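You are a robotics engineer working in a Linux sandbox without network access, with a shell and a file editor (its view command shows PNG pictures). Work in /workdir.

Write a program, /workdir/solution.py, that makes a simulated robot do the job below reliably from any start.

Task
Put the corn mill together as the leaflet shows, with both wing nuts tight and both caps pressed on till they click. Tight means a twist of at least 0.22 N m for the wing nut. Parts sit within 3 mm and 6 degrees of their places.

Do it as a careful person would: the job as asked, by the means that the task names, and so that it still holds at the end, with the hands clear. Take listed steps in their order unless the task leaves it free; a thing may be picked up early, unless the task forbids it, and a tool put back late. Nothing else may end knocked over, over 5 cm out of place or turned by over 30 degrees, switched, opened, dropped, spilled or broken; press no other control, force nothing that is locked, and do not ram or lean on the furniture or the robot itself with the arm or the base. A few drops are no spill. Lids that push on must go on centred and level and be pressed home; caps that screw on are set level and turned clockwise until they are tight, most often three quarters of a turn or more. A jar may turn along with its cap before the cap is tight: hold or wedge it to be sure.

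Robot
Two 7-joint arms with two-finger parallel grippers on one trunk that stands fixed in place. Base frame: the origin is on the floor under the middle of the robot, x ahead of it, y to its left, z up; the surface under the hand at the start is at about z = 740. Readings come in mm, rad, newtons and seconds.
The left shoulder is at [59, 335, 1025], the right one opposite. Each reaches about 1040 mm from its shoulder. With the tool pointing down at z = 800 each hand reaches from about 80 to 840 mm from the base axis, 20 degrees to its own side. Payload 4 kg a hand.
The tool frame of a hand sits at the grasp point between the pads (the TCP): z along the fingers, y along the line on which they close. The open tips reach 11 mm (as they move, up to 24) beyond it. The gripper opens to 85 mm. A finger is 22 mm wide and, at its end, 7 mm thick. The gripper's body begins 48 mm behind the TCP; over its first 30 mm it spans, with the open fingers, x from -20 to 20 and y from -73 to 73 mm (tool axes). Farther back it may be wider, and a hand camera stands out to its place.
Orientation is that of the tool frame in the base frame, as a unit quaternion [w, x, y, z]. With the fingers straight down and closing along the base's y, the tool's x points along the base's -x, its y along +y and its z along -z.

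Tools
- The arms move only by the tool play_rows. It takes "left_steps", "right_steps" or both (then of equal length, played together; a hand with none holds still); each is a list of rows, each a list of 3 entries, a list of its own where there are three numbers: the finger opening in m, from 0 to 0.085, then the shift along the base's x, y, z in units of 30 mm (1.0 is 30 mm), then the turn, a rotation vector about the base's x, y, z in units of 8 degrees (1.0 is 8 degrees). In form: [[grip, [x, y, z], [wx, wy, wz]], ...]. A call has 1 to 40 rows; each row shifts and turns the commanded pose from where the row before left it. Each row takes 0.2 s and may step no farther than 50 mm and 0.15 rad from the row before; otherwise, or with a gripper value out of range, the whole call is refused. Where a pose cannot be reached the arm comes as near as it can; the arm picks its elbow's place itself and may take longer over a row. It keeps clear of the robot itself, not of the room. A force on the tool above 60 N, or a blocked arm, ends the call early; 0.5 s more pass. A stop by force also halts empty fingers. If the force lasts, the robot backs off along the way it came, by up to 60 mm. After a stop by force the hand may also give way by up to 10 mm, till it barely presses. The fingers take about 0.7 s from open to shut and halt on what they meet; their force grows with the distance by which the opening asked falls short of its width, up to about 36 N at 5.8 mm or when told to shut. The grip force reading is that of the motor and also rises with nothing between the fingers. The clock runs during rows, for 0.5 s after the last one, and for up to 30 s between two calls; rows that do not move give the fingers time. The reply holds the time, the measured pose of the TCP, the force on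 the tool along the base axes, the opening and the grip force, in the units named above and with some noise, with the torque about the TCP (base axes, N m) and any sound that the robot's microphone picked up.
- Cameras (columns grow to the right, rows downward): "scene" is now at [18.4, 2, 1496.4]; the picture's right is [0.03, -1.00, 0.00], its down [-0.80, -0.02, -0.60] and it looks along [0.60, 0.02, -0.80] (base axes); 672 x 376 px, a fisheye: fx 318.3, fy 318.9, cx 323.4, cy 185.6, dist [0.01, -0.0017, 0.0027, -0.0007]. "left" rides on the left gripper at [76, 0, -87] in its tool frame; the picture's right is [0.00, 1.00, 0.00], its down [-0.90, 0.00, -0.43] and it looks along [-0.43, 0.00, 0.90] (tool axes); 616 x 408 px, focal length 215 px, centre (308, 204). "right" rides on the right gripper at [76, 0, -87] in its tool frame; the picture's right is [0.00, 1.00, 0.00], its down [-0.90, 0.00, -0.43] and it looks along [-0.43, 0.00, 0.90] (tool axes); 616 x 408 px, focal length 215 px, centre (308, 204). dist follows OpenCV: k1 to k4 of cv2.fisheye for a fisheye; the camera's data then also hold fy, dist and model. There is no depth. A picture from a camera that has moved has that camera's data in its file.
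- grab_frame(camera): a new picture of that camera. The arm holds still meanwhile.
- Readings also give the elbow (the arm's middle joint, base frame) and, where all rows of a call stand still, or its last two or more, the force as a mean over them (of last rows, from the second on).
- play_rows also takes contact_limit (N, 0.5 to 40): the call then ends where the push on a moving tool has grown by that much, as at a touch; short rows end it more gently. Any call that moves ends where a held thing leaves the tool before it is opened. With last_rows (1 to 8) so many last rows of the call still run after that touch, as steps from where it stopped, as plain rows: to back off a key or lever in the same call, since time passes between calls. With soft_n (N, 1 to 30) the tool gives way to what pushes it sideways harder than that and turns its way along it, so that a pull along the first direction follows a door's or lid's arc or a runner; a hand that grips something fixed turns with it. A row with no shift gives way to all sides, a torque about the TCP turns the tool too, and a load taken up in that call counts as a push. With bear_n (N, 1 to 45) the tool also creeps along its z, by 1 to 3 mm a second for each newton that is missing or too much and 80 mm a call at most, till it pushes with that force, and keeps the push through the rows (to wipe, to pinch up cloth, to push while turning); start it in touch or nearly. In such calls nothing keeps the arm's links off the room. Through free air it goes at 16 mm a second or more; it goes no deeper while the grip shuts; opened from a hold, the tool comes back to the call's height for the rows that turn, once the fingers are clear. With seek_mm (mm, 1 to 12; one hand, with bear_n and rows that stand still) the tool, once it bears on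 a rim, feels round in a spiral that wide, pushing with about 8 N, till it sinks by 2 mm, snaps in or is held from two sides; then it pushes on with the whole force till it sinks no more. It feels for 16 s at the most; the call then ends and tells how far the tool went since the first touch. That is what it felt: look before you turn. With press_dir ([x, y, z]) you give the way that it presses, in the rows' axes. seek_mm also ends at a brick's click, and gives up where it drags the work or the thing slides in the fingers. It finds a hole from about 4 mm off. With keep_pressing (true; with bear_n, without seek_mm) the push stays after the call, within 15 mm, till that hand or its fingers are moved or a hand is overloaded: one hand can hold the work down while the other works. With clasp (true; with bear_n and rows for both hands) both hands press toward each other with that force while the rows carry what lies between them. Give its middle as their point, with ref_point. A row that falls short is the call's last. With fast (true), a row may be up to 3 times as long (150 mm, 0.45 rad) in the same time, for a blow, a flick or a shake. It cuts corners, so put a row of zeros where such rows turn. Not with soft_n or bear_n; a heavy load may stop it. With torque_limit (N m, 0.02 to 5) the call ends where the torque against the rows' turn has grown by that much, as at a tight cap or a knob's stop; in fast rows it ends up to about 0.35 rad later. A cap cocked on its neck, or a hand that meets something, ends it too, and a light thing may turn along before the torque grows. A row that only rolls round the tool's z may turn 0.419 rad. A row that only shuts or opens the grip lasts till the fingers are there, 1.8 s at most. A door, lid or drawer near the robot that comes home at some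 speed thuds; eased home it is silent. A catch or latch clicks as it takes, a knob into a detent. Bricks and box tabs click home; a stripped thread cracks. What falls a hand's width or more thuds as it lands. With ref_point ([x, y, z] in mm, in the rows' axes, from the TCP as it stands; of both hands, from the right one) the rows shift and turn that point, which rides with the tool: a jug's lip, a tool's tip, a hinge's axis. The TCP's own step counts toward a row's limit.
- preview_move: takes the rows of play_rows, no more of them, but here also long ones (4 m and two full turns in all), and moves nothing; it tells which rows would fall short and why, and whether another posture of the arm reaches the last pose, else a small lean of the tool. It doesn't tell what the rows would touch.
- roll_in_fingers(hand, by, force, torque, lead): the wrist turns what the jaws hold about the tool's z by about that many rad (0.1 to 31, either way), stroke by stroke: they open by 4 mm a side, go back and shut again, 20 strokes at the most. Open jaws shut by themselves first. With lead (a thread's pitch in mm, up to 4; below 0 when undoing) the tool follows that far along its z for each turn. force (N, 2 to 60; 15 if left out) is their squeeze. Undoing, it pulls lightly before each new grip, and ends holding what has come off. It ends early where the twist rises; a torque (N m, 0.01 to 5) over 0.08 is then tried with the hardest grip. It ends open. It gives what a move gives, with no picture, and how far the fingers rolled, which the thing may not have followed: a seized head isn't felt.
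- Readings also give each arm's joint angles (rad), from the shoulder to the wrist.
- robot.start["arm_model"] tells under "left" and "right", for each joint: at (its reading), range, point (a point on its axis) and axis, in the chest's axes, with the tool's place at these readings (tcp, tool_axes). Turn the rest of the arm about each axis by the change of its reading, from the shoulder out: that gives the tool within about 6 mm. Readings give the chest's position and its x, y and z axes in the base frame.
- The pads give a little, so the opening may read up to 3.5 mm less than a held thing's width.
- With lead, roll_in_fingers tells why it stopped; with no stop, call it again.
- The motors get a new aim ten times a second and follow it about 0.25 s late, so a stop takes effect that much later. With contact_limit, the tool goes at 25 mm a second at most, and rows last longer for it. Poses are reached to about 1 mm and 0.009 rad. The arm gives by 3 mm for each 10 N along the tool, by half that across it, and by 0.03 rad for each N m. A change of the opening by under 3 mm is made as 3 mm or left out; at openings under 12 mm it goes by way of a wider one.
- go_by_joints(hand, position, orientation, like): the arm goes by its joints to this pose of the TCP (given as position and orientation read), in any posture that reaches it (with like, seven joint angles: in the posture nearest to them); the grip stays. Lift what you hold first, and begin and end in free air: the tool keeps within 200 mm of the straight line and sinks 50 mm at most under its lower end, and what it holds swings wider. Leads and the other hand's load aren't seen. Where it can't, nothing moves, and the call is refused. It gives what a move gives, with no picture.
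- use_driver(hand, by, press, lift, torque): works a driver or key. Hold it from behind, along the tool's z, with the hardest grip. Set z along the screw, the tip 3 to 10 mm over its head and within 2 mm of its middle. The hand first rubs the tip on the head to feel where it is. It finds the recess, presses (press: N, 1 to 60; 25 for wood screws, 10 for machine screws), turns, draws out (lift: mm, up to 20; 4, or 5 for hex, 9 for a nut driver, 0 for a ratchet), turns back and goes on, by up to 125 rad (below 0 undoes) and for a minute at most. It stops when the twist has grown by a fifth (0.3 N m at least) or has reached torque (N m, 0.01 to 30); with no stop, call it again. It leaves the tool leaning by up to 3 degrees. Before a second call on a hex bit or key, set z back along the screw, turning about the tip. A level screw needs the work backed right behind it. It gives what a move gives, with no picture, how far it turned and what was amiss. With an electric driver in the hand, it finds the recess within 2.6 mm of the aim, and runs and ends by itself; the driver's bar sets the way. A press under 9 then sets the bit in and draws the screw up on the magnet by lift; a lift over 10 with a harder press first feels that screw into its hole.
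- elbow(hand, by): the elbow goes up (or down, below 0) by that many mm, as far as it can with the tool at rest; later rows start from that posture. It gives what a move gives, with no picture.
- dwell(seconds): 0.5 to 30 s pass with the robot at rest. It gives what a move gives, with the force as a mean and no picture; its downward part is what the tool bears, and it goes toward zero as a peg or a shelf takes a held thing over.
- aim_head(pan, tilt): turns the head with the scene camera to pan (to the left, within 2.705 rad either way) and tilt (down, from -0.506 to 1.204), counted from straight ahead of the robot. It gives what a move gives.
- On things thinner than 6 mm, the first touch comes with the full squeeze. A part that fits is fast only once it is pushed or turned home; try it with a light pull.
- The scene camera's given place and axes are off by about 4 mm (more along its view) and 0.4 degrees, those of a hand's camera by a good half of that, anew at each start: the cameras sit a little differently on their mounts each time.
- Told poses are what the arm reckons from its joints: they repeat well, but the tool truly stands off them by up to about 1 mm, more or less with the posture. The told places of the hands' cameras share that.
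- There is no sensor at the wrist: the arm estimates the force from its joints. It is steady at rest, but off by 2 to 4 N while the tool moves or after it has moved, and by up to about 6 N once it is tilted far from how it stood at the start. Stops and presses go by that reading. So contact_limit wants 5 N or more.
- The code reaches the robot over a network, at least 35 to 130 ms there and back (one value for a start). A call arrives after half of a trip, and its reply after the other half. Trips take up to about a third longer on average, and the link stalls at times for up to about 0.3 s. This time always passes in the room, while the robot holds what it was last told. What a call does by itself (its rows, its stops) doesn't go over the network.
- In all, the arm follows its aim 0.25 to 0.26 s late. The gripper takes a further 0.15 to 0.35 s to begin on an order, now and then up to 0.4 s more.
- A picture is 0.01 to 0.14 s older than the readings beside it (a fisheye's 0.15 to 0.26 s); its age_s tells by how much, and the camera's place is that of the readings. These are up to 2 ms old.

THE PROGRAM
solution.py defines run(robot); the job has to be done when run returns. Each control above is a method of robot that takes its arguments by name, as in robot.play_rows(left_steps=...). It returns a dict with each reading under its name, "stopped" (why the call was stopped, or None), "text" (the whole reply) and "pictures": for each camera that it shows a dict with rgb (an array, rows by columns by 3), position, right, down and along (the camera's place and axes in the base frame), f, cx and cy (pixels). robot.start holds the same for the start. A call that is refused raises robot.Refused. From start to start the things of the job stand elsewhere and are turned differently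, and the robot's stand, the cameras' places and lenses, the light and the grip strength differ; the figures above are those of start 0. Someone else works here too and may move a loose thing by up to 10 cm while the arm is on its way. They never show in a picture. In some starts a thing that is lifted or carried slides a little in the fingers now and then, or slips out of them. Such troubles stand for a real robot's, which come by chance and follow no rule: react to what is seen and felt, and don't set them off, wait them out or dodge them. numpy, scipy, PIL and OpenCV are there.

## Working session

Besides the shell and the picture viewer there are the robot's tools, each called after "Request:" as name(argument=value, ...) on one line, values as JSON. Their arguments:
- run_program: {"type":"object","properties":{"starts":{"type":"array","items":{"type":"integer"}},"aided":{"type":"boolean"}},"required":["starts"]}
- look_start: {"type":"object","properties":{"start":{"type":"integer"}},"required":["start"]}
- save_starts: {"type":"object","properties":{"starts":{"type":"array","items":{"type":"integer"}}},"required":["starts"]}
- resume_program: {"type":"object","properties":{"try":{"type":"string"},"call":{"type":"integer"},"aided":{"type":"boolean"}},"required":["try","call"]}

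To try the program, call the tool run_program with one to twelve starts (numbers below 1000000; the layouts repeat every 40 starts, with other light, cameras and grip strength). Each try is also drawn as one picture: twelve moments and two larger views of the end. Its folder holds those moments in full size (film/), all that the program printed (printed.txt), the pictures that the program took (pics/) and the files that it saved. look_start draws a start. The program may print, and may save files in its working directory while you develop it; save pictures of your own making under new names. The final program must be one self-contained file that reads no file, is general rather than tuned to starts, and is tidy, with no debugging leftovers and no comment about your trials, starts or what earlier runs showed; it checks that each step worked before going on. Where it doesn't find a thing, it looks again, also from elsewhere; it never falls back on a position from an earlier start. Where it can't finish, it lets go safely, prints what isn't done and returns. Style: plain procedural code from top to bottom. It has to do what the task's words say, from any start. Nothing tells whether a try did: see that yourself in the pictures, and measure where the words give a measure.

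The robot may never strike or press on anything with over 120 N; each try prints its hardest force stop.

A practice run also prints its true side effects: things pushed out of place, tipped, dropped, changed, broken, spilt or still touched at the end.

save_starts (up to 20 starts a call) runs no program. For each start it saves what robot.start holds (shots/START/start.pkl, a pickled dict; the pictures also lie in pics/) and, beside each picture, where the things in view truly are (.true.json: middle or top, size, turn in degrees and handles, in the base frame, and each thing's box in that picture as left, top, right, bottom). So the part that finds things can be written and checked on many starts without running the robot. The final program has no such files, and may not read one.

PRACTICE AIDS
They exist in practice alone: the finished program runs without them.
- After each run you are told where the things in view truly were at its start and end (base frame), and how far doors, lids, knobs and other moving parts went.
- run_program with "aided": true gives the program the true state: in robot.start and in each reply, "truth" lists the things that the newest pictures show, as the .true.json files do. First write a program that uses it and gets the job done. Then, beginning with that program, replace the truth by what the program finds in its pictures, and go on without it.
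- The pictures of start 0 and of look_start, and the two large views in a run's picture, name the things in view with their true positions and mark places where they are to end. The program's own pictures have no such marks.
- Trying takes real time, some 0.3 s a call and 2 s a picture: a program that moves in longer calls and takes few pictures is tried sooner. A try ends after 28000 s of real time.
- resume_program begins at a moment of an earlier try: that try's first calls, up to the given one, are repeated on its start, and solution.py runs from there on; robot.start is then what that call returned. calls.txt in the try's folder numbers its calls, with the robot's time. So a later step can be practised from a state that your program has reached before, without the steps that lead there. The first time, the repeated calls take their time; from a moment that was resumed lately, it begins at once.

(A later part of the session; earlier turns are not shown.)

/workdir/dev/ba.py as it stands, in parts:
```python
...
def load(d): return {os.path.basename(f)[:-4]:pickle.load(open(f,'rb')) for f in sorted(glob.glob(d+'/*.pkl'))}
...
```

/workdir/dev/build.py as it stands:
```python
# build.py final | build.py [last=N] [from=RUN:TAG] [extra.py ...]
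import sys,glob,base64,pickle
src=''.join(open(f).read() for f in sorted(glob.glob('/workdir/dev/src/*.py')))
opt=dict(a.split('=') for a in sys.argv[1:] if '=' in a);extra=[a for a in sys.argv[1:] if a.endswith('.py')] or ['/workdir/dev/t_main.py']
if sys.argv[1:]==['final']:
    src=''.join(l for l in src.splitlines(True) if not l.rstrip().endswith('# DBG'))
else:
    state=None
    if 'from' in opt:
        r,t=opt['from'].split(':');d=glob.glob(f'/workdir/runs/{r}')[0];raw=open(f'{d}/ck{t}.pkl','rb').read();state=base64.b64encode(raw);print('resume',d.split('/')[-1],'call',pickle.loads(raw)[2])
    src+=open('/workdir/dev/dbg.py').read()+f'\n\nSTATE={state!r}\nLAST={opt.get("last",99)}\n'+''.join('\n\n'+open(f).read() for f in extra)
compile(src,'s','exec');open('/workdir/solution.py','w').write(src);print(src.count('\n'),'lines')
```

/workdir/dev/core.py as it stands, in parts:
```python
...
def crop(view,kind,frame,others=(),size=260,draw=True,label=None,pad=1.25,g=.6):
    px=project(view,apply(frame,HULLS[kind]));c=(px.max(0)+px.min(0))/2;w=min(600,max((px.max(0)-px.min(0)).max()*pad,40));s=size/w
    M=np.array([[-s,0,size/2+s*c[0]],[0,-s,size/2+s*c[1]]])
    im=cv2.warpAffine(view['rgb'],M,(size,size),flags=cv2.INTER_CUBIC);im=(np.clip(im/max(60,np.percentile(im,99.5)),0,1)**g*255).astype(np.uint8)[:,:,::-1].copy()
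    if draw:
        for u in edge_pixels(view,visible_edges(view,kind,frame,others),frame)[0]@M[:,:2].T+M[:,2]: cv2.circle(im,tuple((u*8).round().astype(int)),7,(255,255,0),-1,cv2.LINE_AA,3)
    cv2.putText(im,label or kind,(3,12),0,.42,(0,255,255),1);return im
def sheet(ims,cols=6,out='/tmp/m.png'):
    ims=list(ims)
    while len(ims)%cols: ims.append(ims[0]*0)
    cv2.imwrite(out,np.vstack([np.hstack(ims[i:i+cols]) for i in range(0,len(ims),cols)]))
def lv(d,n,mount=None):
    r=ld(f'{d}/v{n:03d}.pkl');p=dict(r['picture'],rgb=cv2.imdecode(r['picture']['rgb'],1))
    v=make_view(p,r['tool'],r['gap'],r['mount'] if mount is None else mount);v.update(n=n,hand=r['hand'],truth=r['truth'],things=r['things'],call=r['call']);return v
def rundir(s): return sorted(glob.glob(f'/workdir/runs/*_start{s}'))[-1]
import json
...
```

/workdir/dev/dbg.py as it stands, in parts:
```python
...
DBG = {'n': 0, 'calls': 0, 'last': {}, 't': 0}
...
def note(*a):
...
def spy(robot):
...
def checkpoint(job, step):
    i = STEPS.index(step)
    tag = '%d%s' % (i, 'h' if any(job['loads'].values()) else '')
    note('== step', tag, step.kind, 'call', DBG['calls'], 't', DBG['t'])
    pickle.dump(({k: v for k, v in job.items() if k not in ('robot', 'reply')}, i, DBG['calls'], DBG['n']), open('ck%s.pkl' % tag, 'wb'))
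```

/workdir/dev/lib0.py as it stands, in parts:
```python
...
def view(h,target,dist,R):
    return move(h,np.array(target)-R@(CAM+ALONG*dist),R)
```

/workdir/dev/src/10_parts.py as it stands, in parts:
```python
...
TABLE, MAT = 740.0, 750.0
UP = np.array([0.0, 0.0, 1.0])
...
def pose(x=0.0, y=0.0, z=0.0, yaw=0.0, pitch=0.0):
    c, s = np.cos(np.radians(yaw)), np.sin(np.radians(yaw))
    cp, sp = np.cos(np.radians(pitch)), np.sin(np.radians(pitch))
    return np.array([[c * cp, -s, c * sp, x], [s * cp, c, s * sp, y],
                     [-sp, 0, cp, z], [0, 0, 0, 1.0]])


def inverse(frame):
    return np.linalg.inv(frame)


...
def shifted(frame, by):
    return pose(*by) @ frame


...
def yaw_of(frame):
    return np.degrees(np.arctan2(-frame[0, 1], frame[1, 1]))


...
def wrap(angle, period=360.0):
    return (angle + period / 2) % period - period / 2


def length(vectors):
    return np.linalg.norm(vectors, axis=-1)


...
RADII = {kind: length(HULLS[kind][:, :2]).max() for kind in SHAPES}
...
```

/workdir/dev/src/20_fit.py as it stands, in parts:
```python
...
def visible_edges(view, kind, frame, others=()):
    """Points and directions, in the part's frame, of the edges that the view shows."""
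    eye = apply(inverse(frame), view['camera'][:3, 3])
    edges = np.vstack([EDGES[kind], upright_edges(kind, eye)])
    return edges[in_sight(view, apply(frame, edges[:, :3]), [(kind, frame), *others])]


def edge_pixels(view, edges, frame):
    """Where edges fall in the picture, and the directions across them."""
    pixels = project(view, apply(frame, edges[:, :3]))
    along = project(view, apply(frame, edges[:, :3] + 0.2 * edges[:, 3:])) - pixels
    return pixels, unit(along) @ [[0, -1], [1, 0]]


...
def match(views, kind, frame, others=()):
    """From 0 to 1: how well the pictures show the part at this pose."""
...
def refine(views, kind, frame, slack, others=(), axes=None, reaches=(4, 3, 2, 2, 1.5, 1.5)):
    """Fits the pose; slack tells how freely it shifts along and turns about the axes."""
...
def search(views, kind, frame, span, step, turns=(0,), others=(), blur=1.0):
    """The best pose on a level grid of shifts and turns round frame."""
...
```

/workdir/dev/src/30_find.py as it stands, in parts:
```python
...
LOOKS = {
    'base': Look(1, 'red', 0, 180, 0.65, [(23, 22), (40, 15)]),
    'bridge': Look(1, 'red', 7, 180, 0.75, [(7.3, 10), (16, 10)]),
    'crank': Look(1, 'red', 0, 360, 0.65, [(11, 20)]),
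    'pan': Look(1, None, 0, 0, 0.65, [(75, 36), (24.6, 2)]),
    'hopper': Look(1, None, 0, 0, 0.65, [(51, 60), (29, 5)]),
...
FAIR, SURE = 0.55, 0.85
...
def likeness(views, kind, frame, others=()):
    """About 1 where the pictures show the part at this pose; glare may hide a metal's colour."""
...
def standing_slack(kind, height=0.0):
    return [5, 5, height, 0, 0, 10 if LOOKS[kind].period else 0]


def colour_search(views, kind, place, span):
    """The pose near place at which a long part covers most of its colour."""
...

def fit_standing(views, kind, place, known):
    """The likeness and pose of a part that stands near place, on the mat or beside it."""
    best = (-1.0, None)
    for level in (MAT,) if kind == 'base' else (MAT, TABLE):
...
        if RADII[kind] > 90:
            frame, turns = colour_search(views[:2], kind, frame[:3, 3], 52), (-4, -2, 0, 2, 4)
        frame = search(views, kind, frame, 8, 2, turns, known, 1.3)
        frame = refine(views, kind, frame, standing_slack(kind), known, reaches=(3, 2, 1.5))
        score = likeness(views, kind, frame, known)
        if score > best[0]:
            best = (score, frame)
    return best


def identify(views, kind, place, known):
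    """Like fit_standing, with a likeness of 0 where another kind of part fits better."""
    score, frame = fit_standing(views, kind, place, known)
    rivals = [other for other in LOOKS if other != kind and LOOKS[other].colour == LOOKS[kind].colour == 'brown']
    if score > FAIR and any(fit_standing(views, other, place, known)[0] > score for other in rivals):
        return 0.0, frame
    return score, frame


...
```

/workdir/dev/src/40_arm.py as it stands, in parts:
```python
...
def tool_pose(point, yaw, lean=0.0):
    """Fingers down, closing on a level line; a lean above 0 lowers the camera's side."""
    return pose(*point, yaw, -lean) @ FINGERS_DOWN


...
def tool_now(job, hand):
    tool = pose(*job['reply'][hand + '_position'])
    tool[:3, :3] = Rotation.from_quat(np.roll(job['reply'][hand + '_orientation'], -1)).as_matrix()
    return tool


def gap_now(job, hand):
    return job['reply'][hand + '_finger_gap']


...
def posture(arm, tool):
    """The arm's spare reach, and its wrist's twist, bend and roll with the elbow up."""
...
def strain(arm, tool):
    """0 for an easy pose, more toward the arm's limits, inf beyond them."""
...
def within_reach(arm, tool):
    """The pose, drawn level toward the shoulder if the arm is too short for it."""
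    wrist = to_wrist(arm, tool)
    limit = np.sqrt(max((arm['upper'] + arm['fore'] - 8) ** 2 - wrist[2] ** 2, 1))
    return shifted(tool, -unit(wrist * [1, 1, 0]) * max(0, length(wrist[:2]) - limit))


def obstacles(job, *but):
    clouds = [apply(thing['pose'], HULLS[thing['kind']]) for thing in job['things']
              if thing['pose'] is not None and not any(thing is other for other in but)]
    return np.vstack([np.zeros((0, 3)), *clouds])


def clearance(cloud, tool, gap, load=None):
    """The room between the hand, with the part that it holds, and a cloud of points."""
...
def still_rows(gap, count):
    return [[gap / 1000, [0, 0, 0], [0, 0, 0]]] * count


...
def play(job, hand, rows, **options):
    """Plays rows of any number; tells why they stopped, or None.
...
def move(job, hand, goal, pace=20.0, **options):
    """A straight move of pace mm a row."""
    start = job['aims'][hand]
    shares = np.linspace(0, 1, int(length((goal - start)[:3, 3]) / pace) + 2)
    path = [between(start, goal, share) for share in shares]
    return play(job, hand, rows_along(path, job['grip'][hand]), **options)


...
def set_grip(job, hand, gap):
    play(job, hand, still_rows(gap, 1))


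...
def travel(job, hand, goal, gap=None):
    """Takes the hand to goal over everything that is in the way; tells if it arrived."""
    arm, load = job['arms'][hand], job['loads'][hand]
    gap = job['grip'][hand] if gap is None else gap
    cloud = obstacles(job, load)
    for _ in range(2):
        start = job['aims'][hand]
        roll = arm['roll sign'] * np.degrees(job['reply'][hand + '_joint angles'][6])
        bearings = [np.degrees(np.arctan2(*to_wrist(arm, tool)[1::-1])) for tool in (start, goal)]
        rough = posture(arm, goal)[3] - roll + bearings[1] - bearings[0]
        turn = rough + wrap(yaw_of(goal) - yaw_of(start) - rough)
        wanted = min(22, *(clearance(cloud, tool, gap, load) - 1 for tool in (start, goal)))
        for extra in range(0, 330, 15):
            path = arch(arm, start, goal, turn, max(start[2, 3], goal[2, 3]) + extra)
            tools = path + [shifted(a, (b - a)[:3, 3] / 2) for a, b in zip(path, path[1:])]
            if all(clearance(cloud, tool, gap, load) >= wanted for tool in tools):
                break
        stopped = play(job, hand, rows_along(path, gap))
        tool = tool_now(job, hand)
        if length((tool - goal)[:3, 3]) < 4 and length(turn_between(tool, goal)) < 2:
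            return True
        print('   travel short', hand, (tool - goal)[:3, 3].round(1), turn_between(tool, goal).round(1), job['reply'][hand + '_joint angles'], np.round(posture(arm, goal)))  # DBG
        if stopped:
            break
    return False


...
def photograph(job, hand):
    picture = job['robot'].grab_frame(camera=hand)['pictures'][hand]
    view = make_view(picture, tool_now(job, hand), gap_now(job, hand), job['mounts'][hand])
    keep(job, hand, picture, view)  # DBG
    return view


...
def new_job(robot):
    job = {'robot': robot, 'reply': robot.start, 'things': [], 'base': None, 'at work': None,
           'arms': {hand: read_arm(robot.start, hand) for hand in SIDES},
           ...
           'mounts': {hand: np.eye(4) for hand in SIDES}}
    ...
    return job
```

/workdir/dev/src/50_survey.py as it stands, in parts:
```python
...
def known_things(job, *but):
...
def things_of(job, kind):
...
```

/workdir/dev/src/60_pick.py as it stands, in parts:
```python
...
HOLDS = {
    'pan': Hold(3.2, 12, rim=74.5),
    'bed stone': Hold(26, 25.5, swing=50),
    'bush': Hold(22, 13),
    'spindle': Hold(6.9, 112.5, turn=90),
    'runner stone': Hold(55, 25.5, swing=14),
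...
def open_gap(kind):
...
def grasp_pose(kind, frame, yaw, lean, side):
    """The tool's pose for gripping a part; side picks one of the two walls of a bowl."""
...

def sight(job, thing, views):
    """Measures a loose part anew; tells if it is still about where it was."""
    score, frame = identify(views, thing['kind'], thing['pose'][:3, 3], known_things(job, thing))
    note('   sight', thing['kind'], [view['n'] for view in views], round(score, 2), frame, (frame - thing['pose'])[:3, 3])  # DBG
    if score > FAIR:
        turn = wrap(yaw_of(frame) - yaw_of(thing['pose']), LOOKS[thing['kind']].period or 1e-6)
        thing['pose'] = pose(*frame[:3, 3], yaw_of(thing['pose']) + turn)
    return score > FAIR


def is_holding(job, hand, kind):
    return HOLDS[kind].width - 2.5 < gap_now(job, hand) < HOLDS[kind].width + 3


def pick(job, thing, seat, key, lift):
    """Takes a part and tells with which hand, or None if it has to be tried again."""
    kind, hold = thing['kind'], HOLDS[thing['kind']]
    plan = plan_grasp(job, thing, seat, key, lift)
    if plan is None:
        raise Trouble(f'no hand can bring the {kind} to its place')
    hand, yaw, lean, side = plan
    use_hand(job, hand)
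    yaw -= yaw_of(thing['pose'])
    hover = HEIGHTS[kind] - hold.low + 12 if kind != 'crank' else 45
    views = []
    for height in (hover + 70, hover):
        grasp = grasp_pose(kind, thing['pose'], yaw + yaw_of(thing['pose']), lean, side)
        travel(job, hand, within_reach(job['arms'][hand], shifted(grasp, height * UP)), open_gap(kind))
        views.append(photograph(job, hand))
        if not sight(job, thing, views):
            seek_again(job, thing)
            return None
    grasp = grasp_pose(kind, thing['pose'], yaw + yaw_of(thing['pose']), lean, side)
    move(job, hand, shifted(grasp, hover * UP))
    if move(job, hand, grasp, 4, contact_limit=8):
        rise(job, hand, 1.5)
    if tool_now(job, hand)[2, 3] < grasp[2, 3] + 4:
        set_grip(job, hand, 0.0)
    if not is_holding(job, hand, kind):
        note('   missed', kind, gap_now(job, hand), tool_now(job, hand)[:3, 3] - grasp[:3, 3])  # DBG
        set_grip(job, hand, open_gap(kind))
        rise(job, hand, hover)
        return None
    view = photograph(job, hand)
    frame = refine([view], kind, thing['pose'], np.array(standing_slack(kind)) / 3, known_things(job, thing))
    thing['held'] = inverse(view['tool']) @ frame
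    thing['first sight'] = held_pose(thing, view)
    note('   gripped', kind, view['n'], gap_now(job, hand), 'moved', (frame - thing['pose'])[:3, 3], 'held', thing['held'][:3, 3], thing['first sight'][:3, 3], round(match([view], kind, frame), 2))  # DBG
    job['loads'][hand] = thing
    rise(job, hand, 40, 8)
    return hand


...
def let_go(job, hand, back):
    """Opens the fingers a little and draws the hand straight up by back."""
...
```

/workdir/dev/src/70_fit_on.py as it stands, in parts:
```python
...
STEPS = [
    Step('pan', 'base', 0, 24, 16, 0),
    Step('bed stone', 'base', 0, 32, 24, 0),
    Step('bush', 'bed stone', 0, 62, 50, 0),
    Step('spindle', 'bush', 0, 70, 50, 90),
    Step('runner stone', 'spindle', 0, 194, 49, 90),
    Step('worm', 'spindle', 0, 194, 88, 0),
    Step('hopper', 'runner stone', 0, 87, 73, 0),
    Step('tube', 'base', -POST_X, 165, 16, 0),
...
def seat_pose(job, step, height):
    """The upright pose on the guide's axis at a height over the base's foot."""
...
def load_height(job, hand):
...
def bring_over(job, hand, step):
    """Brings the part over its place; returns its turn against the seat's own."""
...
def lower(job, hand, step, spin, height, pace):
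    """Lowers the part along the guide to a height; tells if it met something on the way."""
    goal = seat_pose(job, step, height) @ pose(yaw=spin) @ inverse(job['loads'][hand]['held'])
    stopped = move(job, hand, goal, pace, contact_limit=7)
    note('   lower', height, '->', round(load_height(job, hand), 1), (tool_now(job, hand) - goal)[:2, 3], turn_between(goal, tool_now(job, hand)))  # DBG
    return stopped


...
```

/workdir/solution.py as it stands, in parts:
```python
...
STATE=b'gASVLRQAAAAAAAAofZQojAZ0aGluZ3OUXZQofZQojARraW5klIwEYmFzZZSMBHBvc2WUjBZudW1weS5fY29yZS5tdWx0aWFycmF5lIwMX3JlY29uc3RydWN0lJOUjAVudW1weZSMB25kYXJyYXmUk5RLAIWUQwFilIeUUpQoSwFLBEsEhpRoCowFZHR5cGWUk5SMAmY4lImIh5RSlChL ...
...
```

```bash
/workdir/dev/lg | grep -v sight
```

```text
== step 2 bush call 82 t 0
   plan bush (1.651 (left 135 0 0))
   gripped bush 32 21.6 moved [-0.27 -0.17 0. ] held [-0.73 0.23 36.9 ] [-1.57 0.28 37.35] 0.32
== step 2h bush call 91 t 205.8
   load 33 slide 0.5 [-0.4 -0.01 0.18] [-0.01 -0.9 0. ] 0.51
   mill 33 [-0.17 0.12] 0.04 0.76
   measured bed stone 33 [-0.18 0.09 0. ] 0 local top [-0.19 -0.61 61.49] 0.78
   lower 47 -> 49.8 [0.63 0.2 ] [ 0.11 -0.21 -0.02]
   measured bush 35 [ 0.22 -0.37 0. ] 0 local top [-0.19 0.49 69.8 ] 0.94
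== step 3 spindle call 100 t 215.8
   plan spindle (1.117 (left 84.08 -10 0))
   missed spindle 10 [-0.14 0.01 -0.79]
   plan spindle (1.177 (left 87.35 -10 0))
   missed spindle 10 [-0.37 0.29 0.31]
   plan spindle (1.033 (left 270.8 10 0))
   gripped spindle 42 7.2 moved [ 0.26 -0.88 0. ] held [ 20.21 0.18 136.36] [ 18.82 0.28 136.52] 0.54
== step 3h spindle call 127 t 260.1
   load 43 slide 0.56 [ 0.35 -0.2 0.37] [ 0.09 0.19 -0.15] 0.45
   mill 43 [0.56 0.62] -0.07 0.73
   measured bush 43 [ 0.52 -0.13 0. ] 0 local top [-0.11 1.02 69.8 ] 0.82
   lower 47 -> 48.3 [-0.18 -0.37] [-0.17 -0.1 0.07]
   measured spindle 45 [-0.08 -0.08 0. ] 0.1 local top [ 0.29 0.88 191.81] 1.02
== step 4 runner stone call 136 t 270.9
   plan runner stone (4.808 (left 270 30 0))
   gripped runner stone 48 55.6 moved [ 0.37 -0.89 0. ] held [16.72 0.63 45.76] [17.51 0.55 44.96] 0.67
== step 4h runner stone call 145 t 288.9
   load 49 slide 1.07 [-0.39 -0.28 0.39] [ 0.08 -0.73 -0.35] 0.61
   mill 49 [-0.44 -0.86] -0.2 0.71
   measured spindle 49 [-0.31 1.97 -0.02] -0.2 local top [ -1.63 0.37 191.79] 0.93
    #151 313.5 l cont=7 [495.7 5.8 845.5] yaw -1.1 F [-1.5 5.1 -3.3] Tz -0.3 gap 55.6 | STOP12: force
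   lower 46 -> 47.5 [-0.38 2.28] [ 0.2 0.01 -0.03]
   measured runner stone 51 [-0.29 -0.44 0. ] 0.4 local top [-1.19 0.41 85.5 ] 0.92
== step 5 worm call 156 t 318.2
   plan worm (4.891 (left 15 20 0))
   gripped worm 54 22 moved [1.88 0.96 0. ] held [ 3.78 0.55 34.7 ] [ 3.65 0.58 34.36] 0.47
== step 5h worm call 165 t 331.3
   load 55 slide 0.33 [0.28 0.14 0.06] [ 0.03 -0.01 0. ] 0.52
   mill 55 [0.47 0.67] 0.54 0.7
   measured spindle 55 [ 0.01 -1.32 0.01] 1.4 local top [ -0.32 0.5 191.81] 1.16
    #169 349 l cont=7 [512. 7.9 871.7] yaw -168.7 F [-0.6 1.9 1.4] Tz 0.16 gap 22 | STOP39: force
   lower 85 -> 87.9 [-0.76 0.72] [0.14 0.4 0.18]
   measured worm 57 [-0.32 0.05 0. ] 0 local top [ -0.32 -0.11 117.85] 0.68
== step 6 hopper call 174 t 353.6
   plan hopper (4.746 (left 255 30 1))
   gripped hopper 60 5.2 moved [1.35 0.12 0. ] held [ 28.2 -49.2 65.44] [ 28.47 -49.29 65.58] 0.4
== step 6h hopper call 183 t 367.3
   load 61 slide 0.5 [ 0.12 0.06 -0.44] [-0.07 0.02 0. ] 0.34
   mill 61 [-0.48 0.73] -0.15 0.66
   measured runner stone 61 [-0.39 -1.1 0. ] -0.8 local top [-0.06 0.13 85.5 ] 1.05
   lower 70 -> 71 [ 0.59 -0.97] [ 0.07 -0.19 0.35]
   measured hopper 63 [-1.08 0.18 0. ] 0 local top [ 1. -0.21 131.03] 0.86
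== step 7 tube call 193 t 387.2
   plan tube (3.596 (right 255 -10 0))
   gripped tube 66 17.6 moved [ 0.46 -0.29 0. ] held [-17.66 -0.05 120.46] [-18.66 -0.47 120.63] 0.61
== step 7h tube call 203 t 405.1
   load 67 slide 0.74 [0.25 0.18 0.63] [-0.14 0.23 -0. ] 0.53
   mill 67 [ 0.21 -1.51] -0.08 0.79
   lower 13 -> 16.1 [0.63 0.15] [ 0.08 -0.02 -0.17]
   measured tube 69 [ 0.08 -0.81 0. ] 0 local top [-97.41 0.78 138.1 ] 0.25
== step 8 tube call 213 t 427.7
   plan tube (2.922 (right 75 0 0))
   gripped tube 72 17.6 moved [ 0.12 -0.03 0. ] held [ 0.3 0.2 120.3] [ -0.32 0.08 121.5 ] 0.66
== step 8h tube call 222 t 444.3
   load 73 slide 1.49 [-0.04 0.54 -1.15] [-0.3 -0.42 -0. ] 0.61
   mill 73 [0.92 1.24] -0.21 0.63
    #226 455 r cont=7 [494.4 -91.3 962.2] yaw 69.0 F [-1.9 -2.3 -4. ] Tz -0.02 gap 17.6 | STOP29: force
   lower 13 -> 93 [-0.69 -0.63] [ 0.21 -0.06 -0.03]
    #228 474.6 r bear=10 seek=4 [493.8 -91.9 886.4] yaw 68.5 F [ 0.3 -1.5 0. ] Tz -0.05 gap 17.6 | went: [-0.5, 0.0, -0.1] / STOP3: it sank and bears again, or is held from two sides
   sought 17.2 [-0.25 0.41]
   measured tube 75 [ 0.33 -0.3 0. ] 0 local top [ 99.66 -0.83 139.23] 0.88
== step 9 bridge call 232 t 479.1
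   plan bridge (2.21 (right 264.2 10 0))
   plan bridge (2.202 (right 264.1 10 0))
   plan bridge (2.209 (right 264.1 10 0))
   plan bridge (2.202 (right 264.1 10 0))
Traceback (most recent call last):
  File "solution.py", line 1385, in run
    fit_part(job, step)
    ~~~~~~~~^^^^^^^^^^^
  File "solution.py", line 1306, in fit_part
    raise Trouble(f'the {step.kind} could not be picked up')
<run_path>.Trouble: the bridge could not be picked up
```

```bash
cd /workdir/dev; ./lg | grep sight | cut -c1-100; cat > vw.py <<'E'
# vw.py RUN n[:kind][:i] ...  (full picture with overlays, or a crop round a kind)
from core import *
d=sorted(glob.glob('/workdir/runs/*'+sys.argv[1]))[-1];ims=[]
for a in sys.argv[2:]:
    n,*k=a.split(':');v=lv(d,int(n))
    try: T=lv(d,int(n)+1)['things'] if a.endswith('+') else v['things']
    except Exception: T=v['things']
    T=[dict(t) for t in T if t['pose'] is not None]
    for t in T:
        if 'held' in t and not t['fitted'] and v['gap']<HOLDS[t['kind']].width+4: t['pose']=v['tool']@t['held']
    T=[(t['kind'],t['pose']) for t in T]
    if k and k[0]:
        t=min([t for t in T if t[0].startswith(k[0].rstrip('+'))],key=lambda t:length(t[1][:3,3]-v['tool'][:3,3]));o=[x for x in T if x is not t]
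        ims+=[crop(v,*t,o,size=204,draw=dr,pad=1.8,label=n) for dr in (0,1)]
    else:
        im=(np.clip(v['rgb']/np.percentile(v['rgb'],99.5),0,1)**.7*255).astype(np.uint8)[:,:,::-1].copy()
        for t in T if k else []:
            for u in edge_pixels(v,visible_edges(v,*t,[x for x in T if x is not t]),t[1])[0][::2]: cv2.circle(im,tuple((u*8).round().astype(int)),3,(255,255,0),-1,cv2.LINE_AA,3)
        cv2.putText(im,n,(3,14),0,.5,(0,255,255),1);ims.append(im[:340])
sheet(ims,min(len(ims),2 if ims[0].shape[1]>300 else 6))
E
OMP_NUM_THREADS=1 python3 vw.py 011_start1 76: 77:
```

```text
   sight bush [30] 0.93 <393.9 54.2 740.0> [ -4.07 3.61 -10. ]
   sight bush [30, 31] 0.87 <396.8 50.8 750.0> [ 2.93 -3.49 10. ]
   sight spindle [36] 1.02 <535.2 -178.2 740.0 yaw -5.7> [ -0.84 -8.15 -10. ]
   sight spindle [36, 37] 0.93 <534.9 -177.9 740.0 yaw -2.6> [-0.32 0.24 0. ]
   sight spindle [38] 1.13 <535.3 -178.2 740.0 yaw -2.9> [ 0.42 -0.23 0. ]
   sight spindle [38, 39] 1.1 <535.4 -174.3 740.0 yaw 0.8> [0.09 3.85 0. ]
   sight spindle [40] 1 <537.1 -174.7 740.0 yaw 14.3> [ 1.7 -0.41 0. ]
   sight spindle [40, 41] 1 <536.9 -169.0 750.0 yaw 7.0> [-0.25 5.66 10. ]
   sight runner stone [46] 1.13 <365.6 332.2 750.0 yaw 83.9> [ 0. -0.35 0. ]
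   sight runner stone [46, 47] 1.13 <365.7 331.9 750.0 yaw 80.4> [ 0.04 -0.24 0. ]
   sight worm [52] 0.83 <398.5 -2.2 740.0> [ 6.39 1.84 -10. ]
   sight worm [52, 53] 0.71 <391.2 -4.0 750.0> [-7.29 -1.81 10. ]
   sight hopper [58] 1.01 <403.7 207.0 750.0> [0.21 1.78 0. ]
   sight hopper [58, 59] 0.95 <403.9 206.8 750.0> [ 0.13 -0.21 0. ]
   sight tube [64] 1.09 <523.9 -287.0 740.0> [ -0.28 -2.71 -10. ]
   sight tube [64, 65] 1.13 <524.7 -284.4 750.0> [ 0.83 2.57 10. ]
   sight tube [70] 1.21 <531.0 -225.4 740.0> [ 1.34 4.08 -10. ]
   sight tube [70, 71] 1.2 <529.8 -228.9 750.0> [-1.22 -3.49 10. ]
   sight bridge [76] 0.48 <330.7 -13.5 747.0 yaw 84.2> [ -1.82 -15.5 -10. ]
   sight bridge [79] 0.44 <330.2 -18.7 747.0 yaw 84.2> [ -1.95 -20.05 -10. ]
   sight bridge [82] 0.44 <330.5 -18.9 747.0 yaw 84.1> [ -1.92 -20.17 -10. ]
   sight bridge [85] 0.46 <330.6 -13.7 747.0 yaw 84.3> [ -1.63 -15.33 -10. ]
```

View /tmp/m.png

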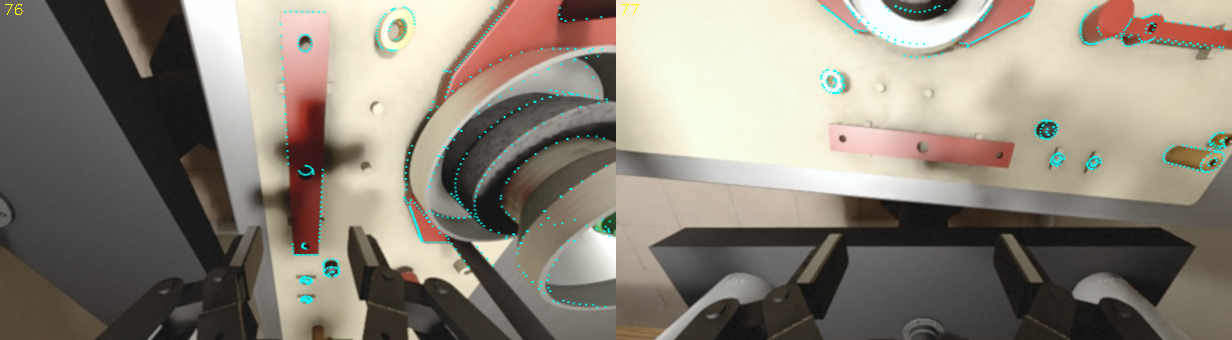

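```bash
cd /workdir/dev; export OMP_NUM_THREADS=1; python3 - <<'E'
p='src/30_find.py';s=open(p).read()
i=s.index('def fit_standing');j=s.index('def identify')
s=s[:i]+'''def fit_near(views, kind, frame, turns, known):
    """The likeness and pose of a part that stands within a few mm of frame."""
    frame = search(views, kind, frame, 8, 2, turns, known, 1.3)
    frame = refine(views, kind, frame, standing_slack(kind), known, reaches=(3, 2, 1.5))
    return likeness(views, kind, frame, known), frame


def best_fit(fits):
    return max(fits, key=lambda fit: fit[0])


def fit_standing(views, kind, place, known):
    """Like fit_near, for a part turned any way, on the mat or beside it."""
    fits = []
    for level in (MAT,) if kind == 'base' else (MAT, TABLE):
        frame = pose(*place[:2], level + LOOKS[kind].raised)
        turns = np.arange(0, LOOKS[kind].period or 1, 15)
        if RADII[kind] > 90:
            frame, turns = colour_search(views[:2], kind, frame[:3, 3], 52), (-4, -2, 0, 2, 4)
            frame = search(views, kind, frame, 30, 3, turns, known, 1.3)
        fits.append(fit_near(views, kind, frame, turns, known))
    return best_fit(fits)


'''+s[j:]
open(p,'w').write(s)
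p='src/60_pick.py';s=open(p).read()
i=s.index('def sight');j=s.index('def is_holding')
s=s[:i]+'''def sight(job, thing, views):
    """Measures a loose part anew, with two views its height too; tells if it is still there."""
    kind, known = thing['kind'], known_things(job, thing)
    levels = np.array([MAT, TABLE]) + LOOKS[kind].raised
    lifts = levels - thing['pose'][2, 3] if len(views) > 1 else [0]
    turns = (-4, 0, 4) if LOOKS[kind].period else (0,)
    score, frame = best_fit(fit_near(views, kind, shifted(thing['pose'], lift * UP), turns, known) for lift in lifts)
    if len(views) > 1:
        free = refine(views, kind, frame, standing_slack(kind, 5), known)
        note('      free', (free - frame)[:3, 3])  # DBG
        if abs((free - frame)[2, 3]) > 2.5:
            score, frame = best_fit([(score, frame), (likeness(views, kind, free, known), free)])
    note('   sight', kind, [view['n'] for view in views], round(score, 2), frame, (frame - thing['pose'])[:3, 3])  # DBG
    if score > FAIR:
        thing['pose'] = frame
    return score > FAIR


def side_look(job, hand, tool, gap):
    """A free pose higher up and to one side of the given one."""
    arm, cloud = job['arms'][hand], obstacles(job)
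    tools = [within_reach(arm, shifted(tool, up * UP + side * tool[:3, 1]))
             for up in (60, 100, 140, 180) for side in (75, -75)]
    costs = [strain(arm, trial) + trial[2, 3] / 30 + max(0, 25 - clearance(cloud, trial, gap)) for trial in tools]
    return tools[np.argmin(costs)]


'''+s[j:]
s=s.replace('''    for height in (hover + 70, hover):
        grasp = grasp_pose(kind, thing['pose'], yaw + yaw_of(thing['pose']), lean, side)
        travel(job, hand, within_reach(job['arms'][hand], shifted(grasp, height * UP)), open_gap(kind))
''','''    for _ in range(2):
        tool = shifted(grasp_pose(kind, thing['pose'], yaw + yaw_of(thing['pose']), lean, side), hover * UP)
        travel(job, hand, tool if views else side_look(job, hand, tool, open_gap(kind)), open_gap(kind))
''')
s=s.replace('''    thing['held'] = inverse(view['tool']) @ frame
''','''    if kind == 'spindle':
        frame = frame @ pose(yaw=wrap(yaw_of(view['tool']) - yaw_of(frame), 90))
    thing['held'] = inverse(view['tool']) @ frame
''').replace("112.5","113.5").replace("contact_limit=8","contact_limit=9")
open(p,'w').write(s)
p='src/70_fit_on.py';s=open(p).read()
s=s.replace("70, 50, 90","70, 48, 90").replace("194, 49, 90","194, 48, 90").replace("87, 73, 0","86, 72, 0").replace(", 194,",", 192,")
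s=s.replace('''    stopped = move(job, hand, goal, pace, contact_limit=7)
''','''    stopped = move(job, hand, goal, pace, contact_limit=9)
''')
open(p,'w').write(s)
E
python3 build.py from=011_start1:9 last=12
```

```text
resume 011_start1 call 232
1415 lines
```

Request:
resume_program(try="011_start1", call=232, aided=true)

```text
start 1: the program ran to its end; ended at 601 s after 74 calls; force stops 0; side effects: none; picture: runs/012_start1/film.png
truly, at the start (base frame, mm): corn mill base middle [504.0, 4.0, 832.0], turned -96.0 degrees; masa pan middle [536.0, 395.0, 768.0], turned 77.0 degrees; furrowed bed stone middle [559.0, 210.0, 769.0], turned -60.0 degrees; bronze bush middle [403.0, 100.0, 760.0], turned -96.0 degrees; bronze bush middle [398.0, 50.0, 760.0], turned -96.0 degrees; steel spindle middle [536.0, -170.0, 822.0], turned -96.0 degrees; runner stone middle [366.0, 332.0, 769.0], turned 81.0 degrees; feed worm middle [392.0, -4.0, 765.0], turned -96.0 degrees; corn hopper middle [404.0, 206.0, 780.0], turned -96.0 degrees; spacer tube middle [530.0, -230.0, 811.0], turned -96.0 degrees; spacer tube middle [525.0, -284.0, 811.0], turned -96.0 degrees; bridge bar middle [333.0, 2.0, 762.0], turned -96.0 degrees; washer middle [314.0, -177.0, 758.0], turned -96.0 degrees; washer middle [309.0, -227.0, 758.0], turned -96.0 degrees; crank arm middle [448.0, -244.0, 788.0], turned -96.0 degrees; wooden crank grip middle [320.0, -336.0, 772.0], turned 177.0 degrees
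truly, at the end (base frame, mm): corn mill base middle [504.0, 4.0, 832.0], turned -96.0 degrees; masa pan middle [504.0, 5.0, 784.0], turned 78.0 degrees; furrowed bed stone middle [504.0, 5.0, 793.0], turned -94.0 degrees; bronze bush middle [505.0, 3.0, 896.0], turned -117.0 degrees; bronze bush middle [503.0, 5.0, 810.0], turned -119.0 degrees; steel spindle middle [504.0, 4.0, 870.0], turned -95.0 degrees; runner stone middle [504.0, 5.0, 817.0], turned 175.0 degrees; feed worm middle [504.0, 5.0, 853.0], turned 83.0 degrees; corn hopper middle [503.0, 5.0, 852.0], turned -88.0 degrees; spacer tube middle [495.0, -93.0, 827.0], turned -101.0 degrees; spacer tube middle [514.0, 102.0, 827.0], turned -101.0 degrees; bridge bar middle [504.0, 4.0, 893.0], turned -96.0 degrees; washer middle [514.0, 102.0, 899.0], turned -106.0 degrees; washer middle [494.0, -93.0, 899.0], turned -81.0 degrees; crank arm middle [448.0, -244.0, 788.0], turned -96.0 degrees; wooden crank grip middle [320.0, -336.0, 772.0], turned 177.0 degrees
```

```bash
/workdir/dev/lg; tail -2 /workdir/runs/011_start1/calls.txt
```

```text
== step 9 bridge call 232 t 0
   plan bridge (2.21 (right 264.2 10 0))
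   sight bridge [76] 1.08 <332.7 1.3 757.0 yaw 84.0> [ 0.15 -0.69 0. ]
      free [-0.03 0.02 0.19]
   sight bridge [76, 77] 1.04 <332.7 1.3 757.0 yaw 84.1> [ 0.04 -0.05 0. ]
   gripped bridge 78 32 moved [0.05 0.35 0. ] held [ 1.6 0.24 24.4 ] [ 1.58 0.23 24.17] 0.69
== step 9h bridge call 241 t 497
   load 79 slide 0.34 [-0.18 -0.06 0.11] [ 0.01 0.09 -0.01] 0.63
   mill 79 [-0.72 -0.96] 0.09 0.5
   lower 135 -> 137.9 [-0.24 0.33] [ 0. -0. -0.23]
   measured bridge 81 [-0.11 -0.55 0. ] -0.1 local top [ 0.25 -0.34 147.9 ] 0.84
== step 10 bush call 250 t 510.8
   plan bush (2.365 (right 330 0 0))
   sight bush [82] 0.85 <403.2 100.4 750.0> [0.29 0.11 0. ]
      free [ 0.02 0.01 -0.05]
   sight bush [82, 83] 0.87 <403.2 100.5 750.0> [0.01 0.02 0. ]
   gripped bush 84 22 moved [0.75 0.08 0. ] held [-0.63 0.45 36.9 ] [-1.23 0.45 37.01] 0.38
== step 10h bush call 259 t 524.2
   load 85 slide 1.41 [-0.15 -0.26 0.89] [0.02 1.6 0. ] 0.7
   mill 85 [-0.02 -0.41] -0.04 0.75
   measured spindle 85 [-0.1 0.24 -0. ] -0.5 local top [ -0.55 0.38 191.8 ] 0.39
    #263 533.4 r cont=9 [502.6 6.6 934. ] yaw -49.8 F [-1.3 -2.6 -1.4] Tz -0.1 gap 22 | STOP21: force
   lower 133 -> 146.3 [-0.36 0.92] [ 0.49 -0.24 0.05]
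    #265 539.8 r bear=10 seek=4 [504.5 3.5 922. ] yaw -49.7 F [-1.9 -2. -0.7] Tz -0.02 gap 21.6 | went: [2.0, -3.8, -12.4] / STOP3: it sank and bears again, or is held from two sides
   sought 134.3 [ 1.57 -1.97]
   measured bush 87 [ 0.49 -0.16 0. ] 0 local top [ 1.93 2.98 154.26] 0.45
== step 11 washer call 269 t 543.6
   plan washer (4.18 (left 174.3 0 0))
   sight washer [88] 1.36 <313.5 -176.6 757.0 yaw -5.7> [-0.63 0.39 0. ]
      free [ 0.41 -0.17 0.85]
   sight washer [88, 89] 1.25 <313.6 -177.0 757.0 yaw -5.7> [ 0.11 -0.34 0. ]
   gripped washer 90 16 moved [ 0.14 -0.44 0. ] held [ 0.04 0.27 21.9 ] [ 0.02 0.27 21.93] 0.28
== step 11h washer call 279 t 562.6
   load 91 slide 0.24 [0.05 0.09 0.11] [-0.01 0.74 -0. ] 0.74
   mill 91 [-0.14 0.93] -0.05 0.58
    #283 570.8 l cont=9 [513.7 102.6 921.1] yaw 159.3 F [-0.2 2. -0.3] Tz 0.23 gap 16 | STOP9: force
   lower 145 -> 149.2 [ 0.36 -0.5 ] [-0.01 0.02 0.12]
   measured washer 93 [-0.53 0.01 0. ] 0 local top [-97.5 -0.12 150.8 ] 1.15
== step 12 washer call 288 t 574.3
   plan washer (3.358 (left -5.724 0 0))
   sight washer [94] 0.87 <309.5 -226.8 757.0 yaw -5.7> [0.15 0.11 0. ]
      free [-0.29 0.12 0.61]
   sight washer [94, 95] 1.02 <309.7 -226.6 757.0 yaw -5.7> [0.16 0.14 0. ]
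   gripped washer 96 16 moved [0.27 0.06 0. ] held [ 0.29 0.13 22.1 ] [ 0.18 0.13 22.24] 0.53
== step 12h washer call 297 t 590
   load 97 slide 0.48 [0.41 0.16 0.15] [-0.01 0.31 -0. ] 0.7
   mill 97 [ 0.57 -0.83] 0.04 0.6
   lower 145 -> 149 [0.33 0.25] [-0.17 0.14 -0.13]
   measured washer 99 [-0.61 0.04 0. ] 0 local top [ 97.81 -0.35 150.6 ] 0.94
== step 13 wing nut call 306 t 600.9
255 535.5 s play_rows
256 535.6 s grab_frame
```

```bash
cd /workdir/dev; export OMP_NUM_THREADS=1; python3 -c "
import pickle;print(pickle.load(open('../shots/1/start.pkl','rb'))['arm_model']['right']['range'])"
cat > t_x.py <<'E'
def run(robot):
    import base64
    robot = spy(robot); job = new_job(robot)
    state, first, DBG['calls'], DBG['n'] = pickle.loads(base64.b64decode(STATE)); job.update(state)
    step=STEPS[14];thing=things_of(job,'wing nut')[0]
    h=pick(job,thing,seat_pose(job,step,step.seat),0,40);arm=job['arms'][h]
    checkpoint(job,step)
    spin=bring_over(job,h,step);held=thing['held']
    roll=lambda:arm['roll sign']*np.degrees(job['reply'][h+'_joint angles'][6])
    def turn(a,n,**k):
        play(job,h,[[job['grip'][h]/1000,[0,0,0],[0,0,a/n/8]]]*n,**k)
    a=120-roll();turn(a,16);spin+=a;note('roll',roll())
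    move(job,h,seat_pose(job,step,170)@pose(yaw=spin)@inverse(held))
    lower(job,h,step,spin,158,2);photograph(job,h)
    for i in range(16):
        turn(-180,10,bear_n=4,torque_limit=.3);note('STROKE',i,load_height(job,h),roll(),job['reply']['stopped'])
        if i<2: photograph(job,h)
        if job['reply']['stopped']:
            play(job,h,still_rows(0,3));note('rest',job['reply'][h+'_torque'],job['reply'][h+'_force']);photograph(job,h)
            set_grip(job,h,44);play(job,h,still_rows(44,3));note('open',job['reply'][h+'_torque'],job['reply'][h+'_force']);photograph(job,h);break
        set_grip(job,h,44);turn(180,8);note('   open',load_height(job,h),job['reply'][h+'_torque'],job['reply'][h+'_force'])
        if i<2: photograph(job,h)
        set_grip(job,h,0)
E
python3 build.py from=012_start1:13 t_x.py
```

```text
[[-3.05433, 3.05433], [-2.19911, 2.19911], [-3.05433, 3.05433], [0.03491, 2.53073], [-3.05433, 3.05433], [-2.04204, 2.04204], [-3.05433, 3.05433]]
resume 012_start1 call 306
1423 lines
```

Request:
resume_program(try="012_start1", call=306, aided=true)

```text
start 1: the program ran to its end; ended at 709 s after 46 calls; force stops 0; side effects: none; picture: runs/013_start1/film.png
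truly, at the start (base frame, mm): corn mill base middle [504.0, 4.0, 832.0], turned -96.0 degrees; masa pan middle [536.0, 395.0, 768.0], turned 77.0 degrees; furrowed bed stone middle [559.0, 210.0, 769.0], turned -60.0 degrees; bronze bush middle [403.0, 100.0, 760.0], turned -96.0 degrees; bronze bush middle [398.0, 50.0, 760.0], turned -96.0 degrees; steel spindle middle [536.0, -170.0, 822.0], turned -96.0 degrees; runner stone middle [366.0, 332.0, 769.0], turned 81.0 degrees; feed worm middle [392.0, -4.0, 765.0], turned -96.0 degrees; corn hopper middle [404.0, 206.0, 780.0], turned -96.0 degrees; spacer tube middle [530.0, -230.0, 811.0], turned -96.0 degrees; spacer tube middle [525.0, -284.0, 811.0], turned -96.0 degrees; bridge bar middle [333.0, 2.0, 762.0], turned -96.0 degrees; washer middle [314.0, -177.0, 758.0], turned -96.0 degrees; washer middle [309.0, -227.0, 758.0], turned -96.0 degrees; crank arm middle [448.0, -244.0, 788.0], turned -96.0 degrees; wooden crank grip middle [320.0, -336.0, 772.0], turned 177.0 degrees
truly, at the end (base frame, mm): corn mill base middle [503.0, 4.0, 832.0], turned -96.0 degrees; masa pan middle [504.0, 5.0, 784.0], turned 78.0 degrees; furrowed bed stone middle [503.0, 4.0, 793.0], turned -94.0 degrees; bronze bush middle [503.0, 5.0, 896.0], turned -117.0 degrees; steel spindle middle [503.0, 5.0, 870.0], turned -96.0 degrees; runner stone middle [503.0, 5.0, 817.0], turned 174.0 degrees; feed worm middle [503.0, 5.0, 853.0], turned 82.0 degrees; corn hopper middle [502.0, 5.0, 852.0], turned -89.0 degrees; spacer tube middle [493.0, -93.0, 827.0], turned -101.0 degrees; spacer tube middle [514.0, 102.0, 827.0], turned -101.0 degrees; bridge bar middle [503.0, 5.0, 893.0], turned -96.0 degrees; washer middle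 [493.0, -93.0, 899.0], turned -81.0 degrees; crank arm middle [448.0, -244.0, 788.0], turned -96.0 degrees; wooden crank grip middle [320.0, -336.0, 772.0], turned 177.0 degrees; wing nut middle [339.0, -384.0, 760.0], turned -64.0 degrees; wing nut middle [493.0, -93.0, 913.0], turned 84.0 degrees
```

```bash
/workdir/dev/lg
```

```text
   plan wing nut (4.106 (right 175.7 10 0))
   sight wing nut [100] 1.27 <470.0 -355.9 750.0 yaw -5.1> [0.32 0.29 0. ]
      free [ 0.31 -0.16 0.48]
   sight wing nut [100, 101] 1.28 <469.9 -356.0 750.0 yaw -5.1> [-0.01 -0.04 0. ]
   gripped wing nut 102 16.8 moved [-0.8 -0.39 0. ] held [ 0.96 0.35 27.03] [ 0.69 0.36 27.54] 0.52
== step 14h wing nut call 316 t 620.1
   load 103 slide 0.66 [0.52 0.38 0.04] [-0. 0.06 0.11] 0.47
   mill 103 [-1.39 0.14] -0.46 0.54
roll 84.4
   lower 158 -> 158.1 [ 1.76 -0.26] [ 0.01 -0.28 -0.01]
    #323 637.9 r bear=4 torq=0.3 [495.3 -93.9 933.1] yaw 157.9 F [ 8.7 -2.1 2.4] Tz -0.17 gap 16.8 | 
STROKE 0 156.2 -57.81 None
   open 153.1 [0.14, -0.03, 0.0] [0.1, -1.3, -0.5]
    #329 652.4 r bear=4 torq=0.3 [496.1 -94.5 929.7] yaw 157.5 F [ 8.1 -0.5 2.5] Tz -0.04 gap 16.8 | 
STROKE 1 152.8 -62.11 None
   open 148.8 [0.31, -0.15, 0.0] [-0.3, -1.7, 0.8]
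    #335 666.5 r bear=4 torq=0.3 [495.2 -94.3 925.3] yaw 157.8 F [6.7 0.4 1.7] Tz -0.07 gap 16.8 | 
STROKE 2 148.5 -68.18 None
   open 145 [0.06, -0.12, -0.08] [-0.5, -0.6, 0.6]
    #339 680.1 r bear=4 torq=0.3 [495.2 -94.2 923.2] yaw 157.9 F [ 5.9 -3.2 2.7] Tz 0.02 gap 16.4 | 
STROKE 3 146.3 -64.8 None
   open 144.1 [-0.11, -0.15, -0.02] [-0.5, 0.9, 3.4]
    #343 692.4 r bear=4 torq=0.3 [494.8 -94.1 923. ] yaw 158.1 F [ 6.9 -0.8 3. ] Tz 0.02 gap 16.4 | 
STROKE 4 146.1 -62.8 None
   open 144.1 [0.42, -0.03, 0.0] [1.3, -2.4, 3.4]
    #347 704.6 r bear=4 torq=0.3 [493.6 -90.9 923.2] yaw -114.2 F [-0.5 -0.9 -1.4] Tz 0.11 gap 16.4 | STOP6: the torque grew by the amount asked
STROKE 5 146.4 5.5 STOP6: the torque grew by the amount asked
rest [0.07, -0.24, 0.12] [-1.1, -1.3, -1.4]
open [0.04, -0.21, 0.1] [-1.2, -1.0, -1.5]
```

```bash
cd /workdir/dev; export OMP_NUM_THREADS=1; cat > zc.py <<'E'
# zc.py RUN n ...  : the region between the fingers
from core import *
d=sorted(glob.glob('/workdir/runs/*'+sys.argv[1]))[-1];ims=[];w=int(os.environ.get('W',60))
for n in sys.argv[2:]:
    im=lv(d,int(n))['rgb'][240-w:240+w,308-w:308+w];im=cv2.resize(im,(300,300),interpolation=cv2.INTER_CUBIC)[::-1,::-1]
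    im=(np.clip(im/np.percentile(im,99.5),0,1)**.6*255).astype(np.uint8)[:,:,::-1].copy();cv2.putText(im,n,(3,14),0,.5,(0,255,255),1);ims.append(im)
sheet(ims,min(len(ims),4))
E
python3 zc.py 013_start1 103 104 105 106 107 108 109 110
```

```text
(no output)
```

View /tmp/m.png

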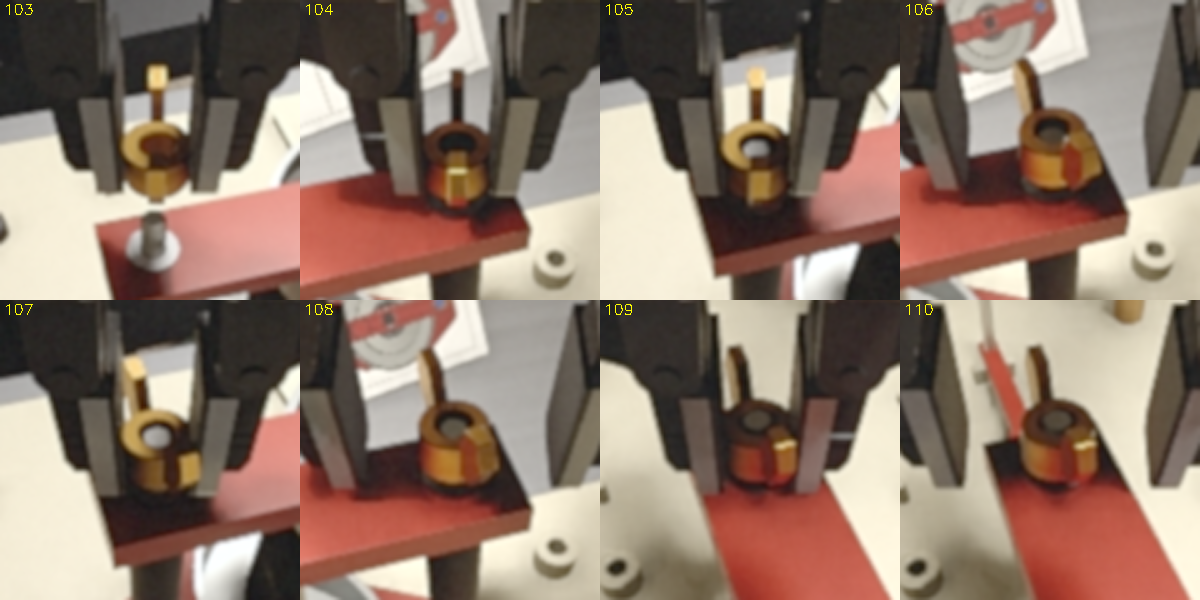

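```bash
cd /workdir/dev; export OMP_NUM_THREADS=1; 
cat > t_x.py <<'E'
def run(robot):
    import base64
    robot = spy(robot); job = new_job(robot)
    state, first, DBG['calls'], DBG['n'] = pickle.loads(base64.b64decode(STATE)); job.update(state)
    step=STEPS[14];h='right';thing=job['loads'][h];arm=job['arms'][h]
    spin=bring_over(job,h,step);held=thing['held']
    roll=lambda:np.degrees(job['reply'][h+'_joint angles']).round()
    move(job,h,seat_pose(job,step,170)@pose(yaw=spin)@inverse(held))
    lower(job,h,step,spin,152,2);let_go(job,h,22)
    nut=pose(*thing['pose'][:3,3],yaw_of(thing['pose']))
    def look():
        nonlocal nut
        v=photograph(job,h);o=known_things(job,thing);f=search([v],'wing nut',nut,2,1,range(-40,41,8),o);f=refine([v],'wing nut',f,[.1,.1,2,0,0,5],o,reaches=(2,1.5,1.5));note('NUT',v['n'],nut,f,match([v],'wing nut',f,o));return f
    yaws=[yaw_of(nut)+a for a in (0,180)]
    F=lambda y:tool_pose(nut[:3,3]+[0,0,3+24],y)
    y0=max(yaws,key=lambda y:posture(arm,F(y))[3] if strain(arm,F(y))<9 else -999);note('y0',y0,posture(arm,F(y0)))
    travel(job,h,shifted(F(y0),[0,0,22]),44);move(job,h,F(y0),8);look()
    def turn(a,n,dz=0,**k): return play(job,h,[[job['grip'][h]/1000,[0,0,dz/n/30],[0,0,a/n/8]]]*n,**k)
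    for i in range(16):
        set_grip(job,h,19.5)
        st=turn(-180,10 if i<6 else 30,-.6,torque_limit=.25);nut=nut@pose(z=-.6);note('STROKE',i,roll())
        if st: break
        set_grip(job,h,44);turn(180,8)
        if i%2==0: nut=pose(*nut[:3,3],yaw_of(look()))
    play(job,h,still_rows(19.5,3));note('rest',job['reply'][h+'_torque'],yaw_of(tool_now(job,h)));photograph(job,h);t0=job['reply'][h+'_torque'][2]
    for i in range(25):
        play(job,h,[[.0195,[0,0,0],[0,0,-1.5/8]]]+still_rows(19.5,2));note('inc',job['reply'][h+'_torque'][2],yaw_of(tool_now(job,h)),gap_now(job,h),job['reply'][h+'_force'])
        if job['reply'][h+'_torque'][2]-t0>.6: break
    photograph(job,h)
    set_grip(job,h,44);play(job,h,still_rows(44,3));note('open',job['reply'][h+'_torque'],job['reply'][h+'_force']);photograph(job,h)
E
python3 build.py from=013_start1:14h t_x.py
```

```text
resume 013_start1 call 316
1430 lines
```

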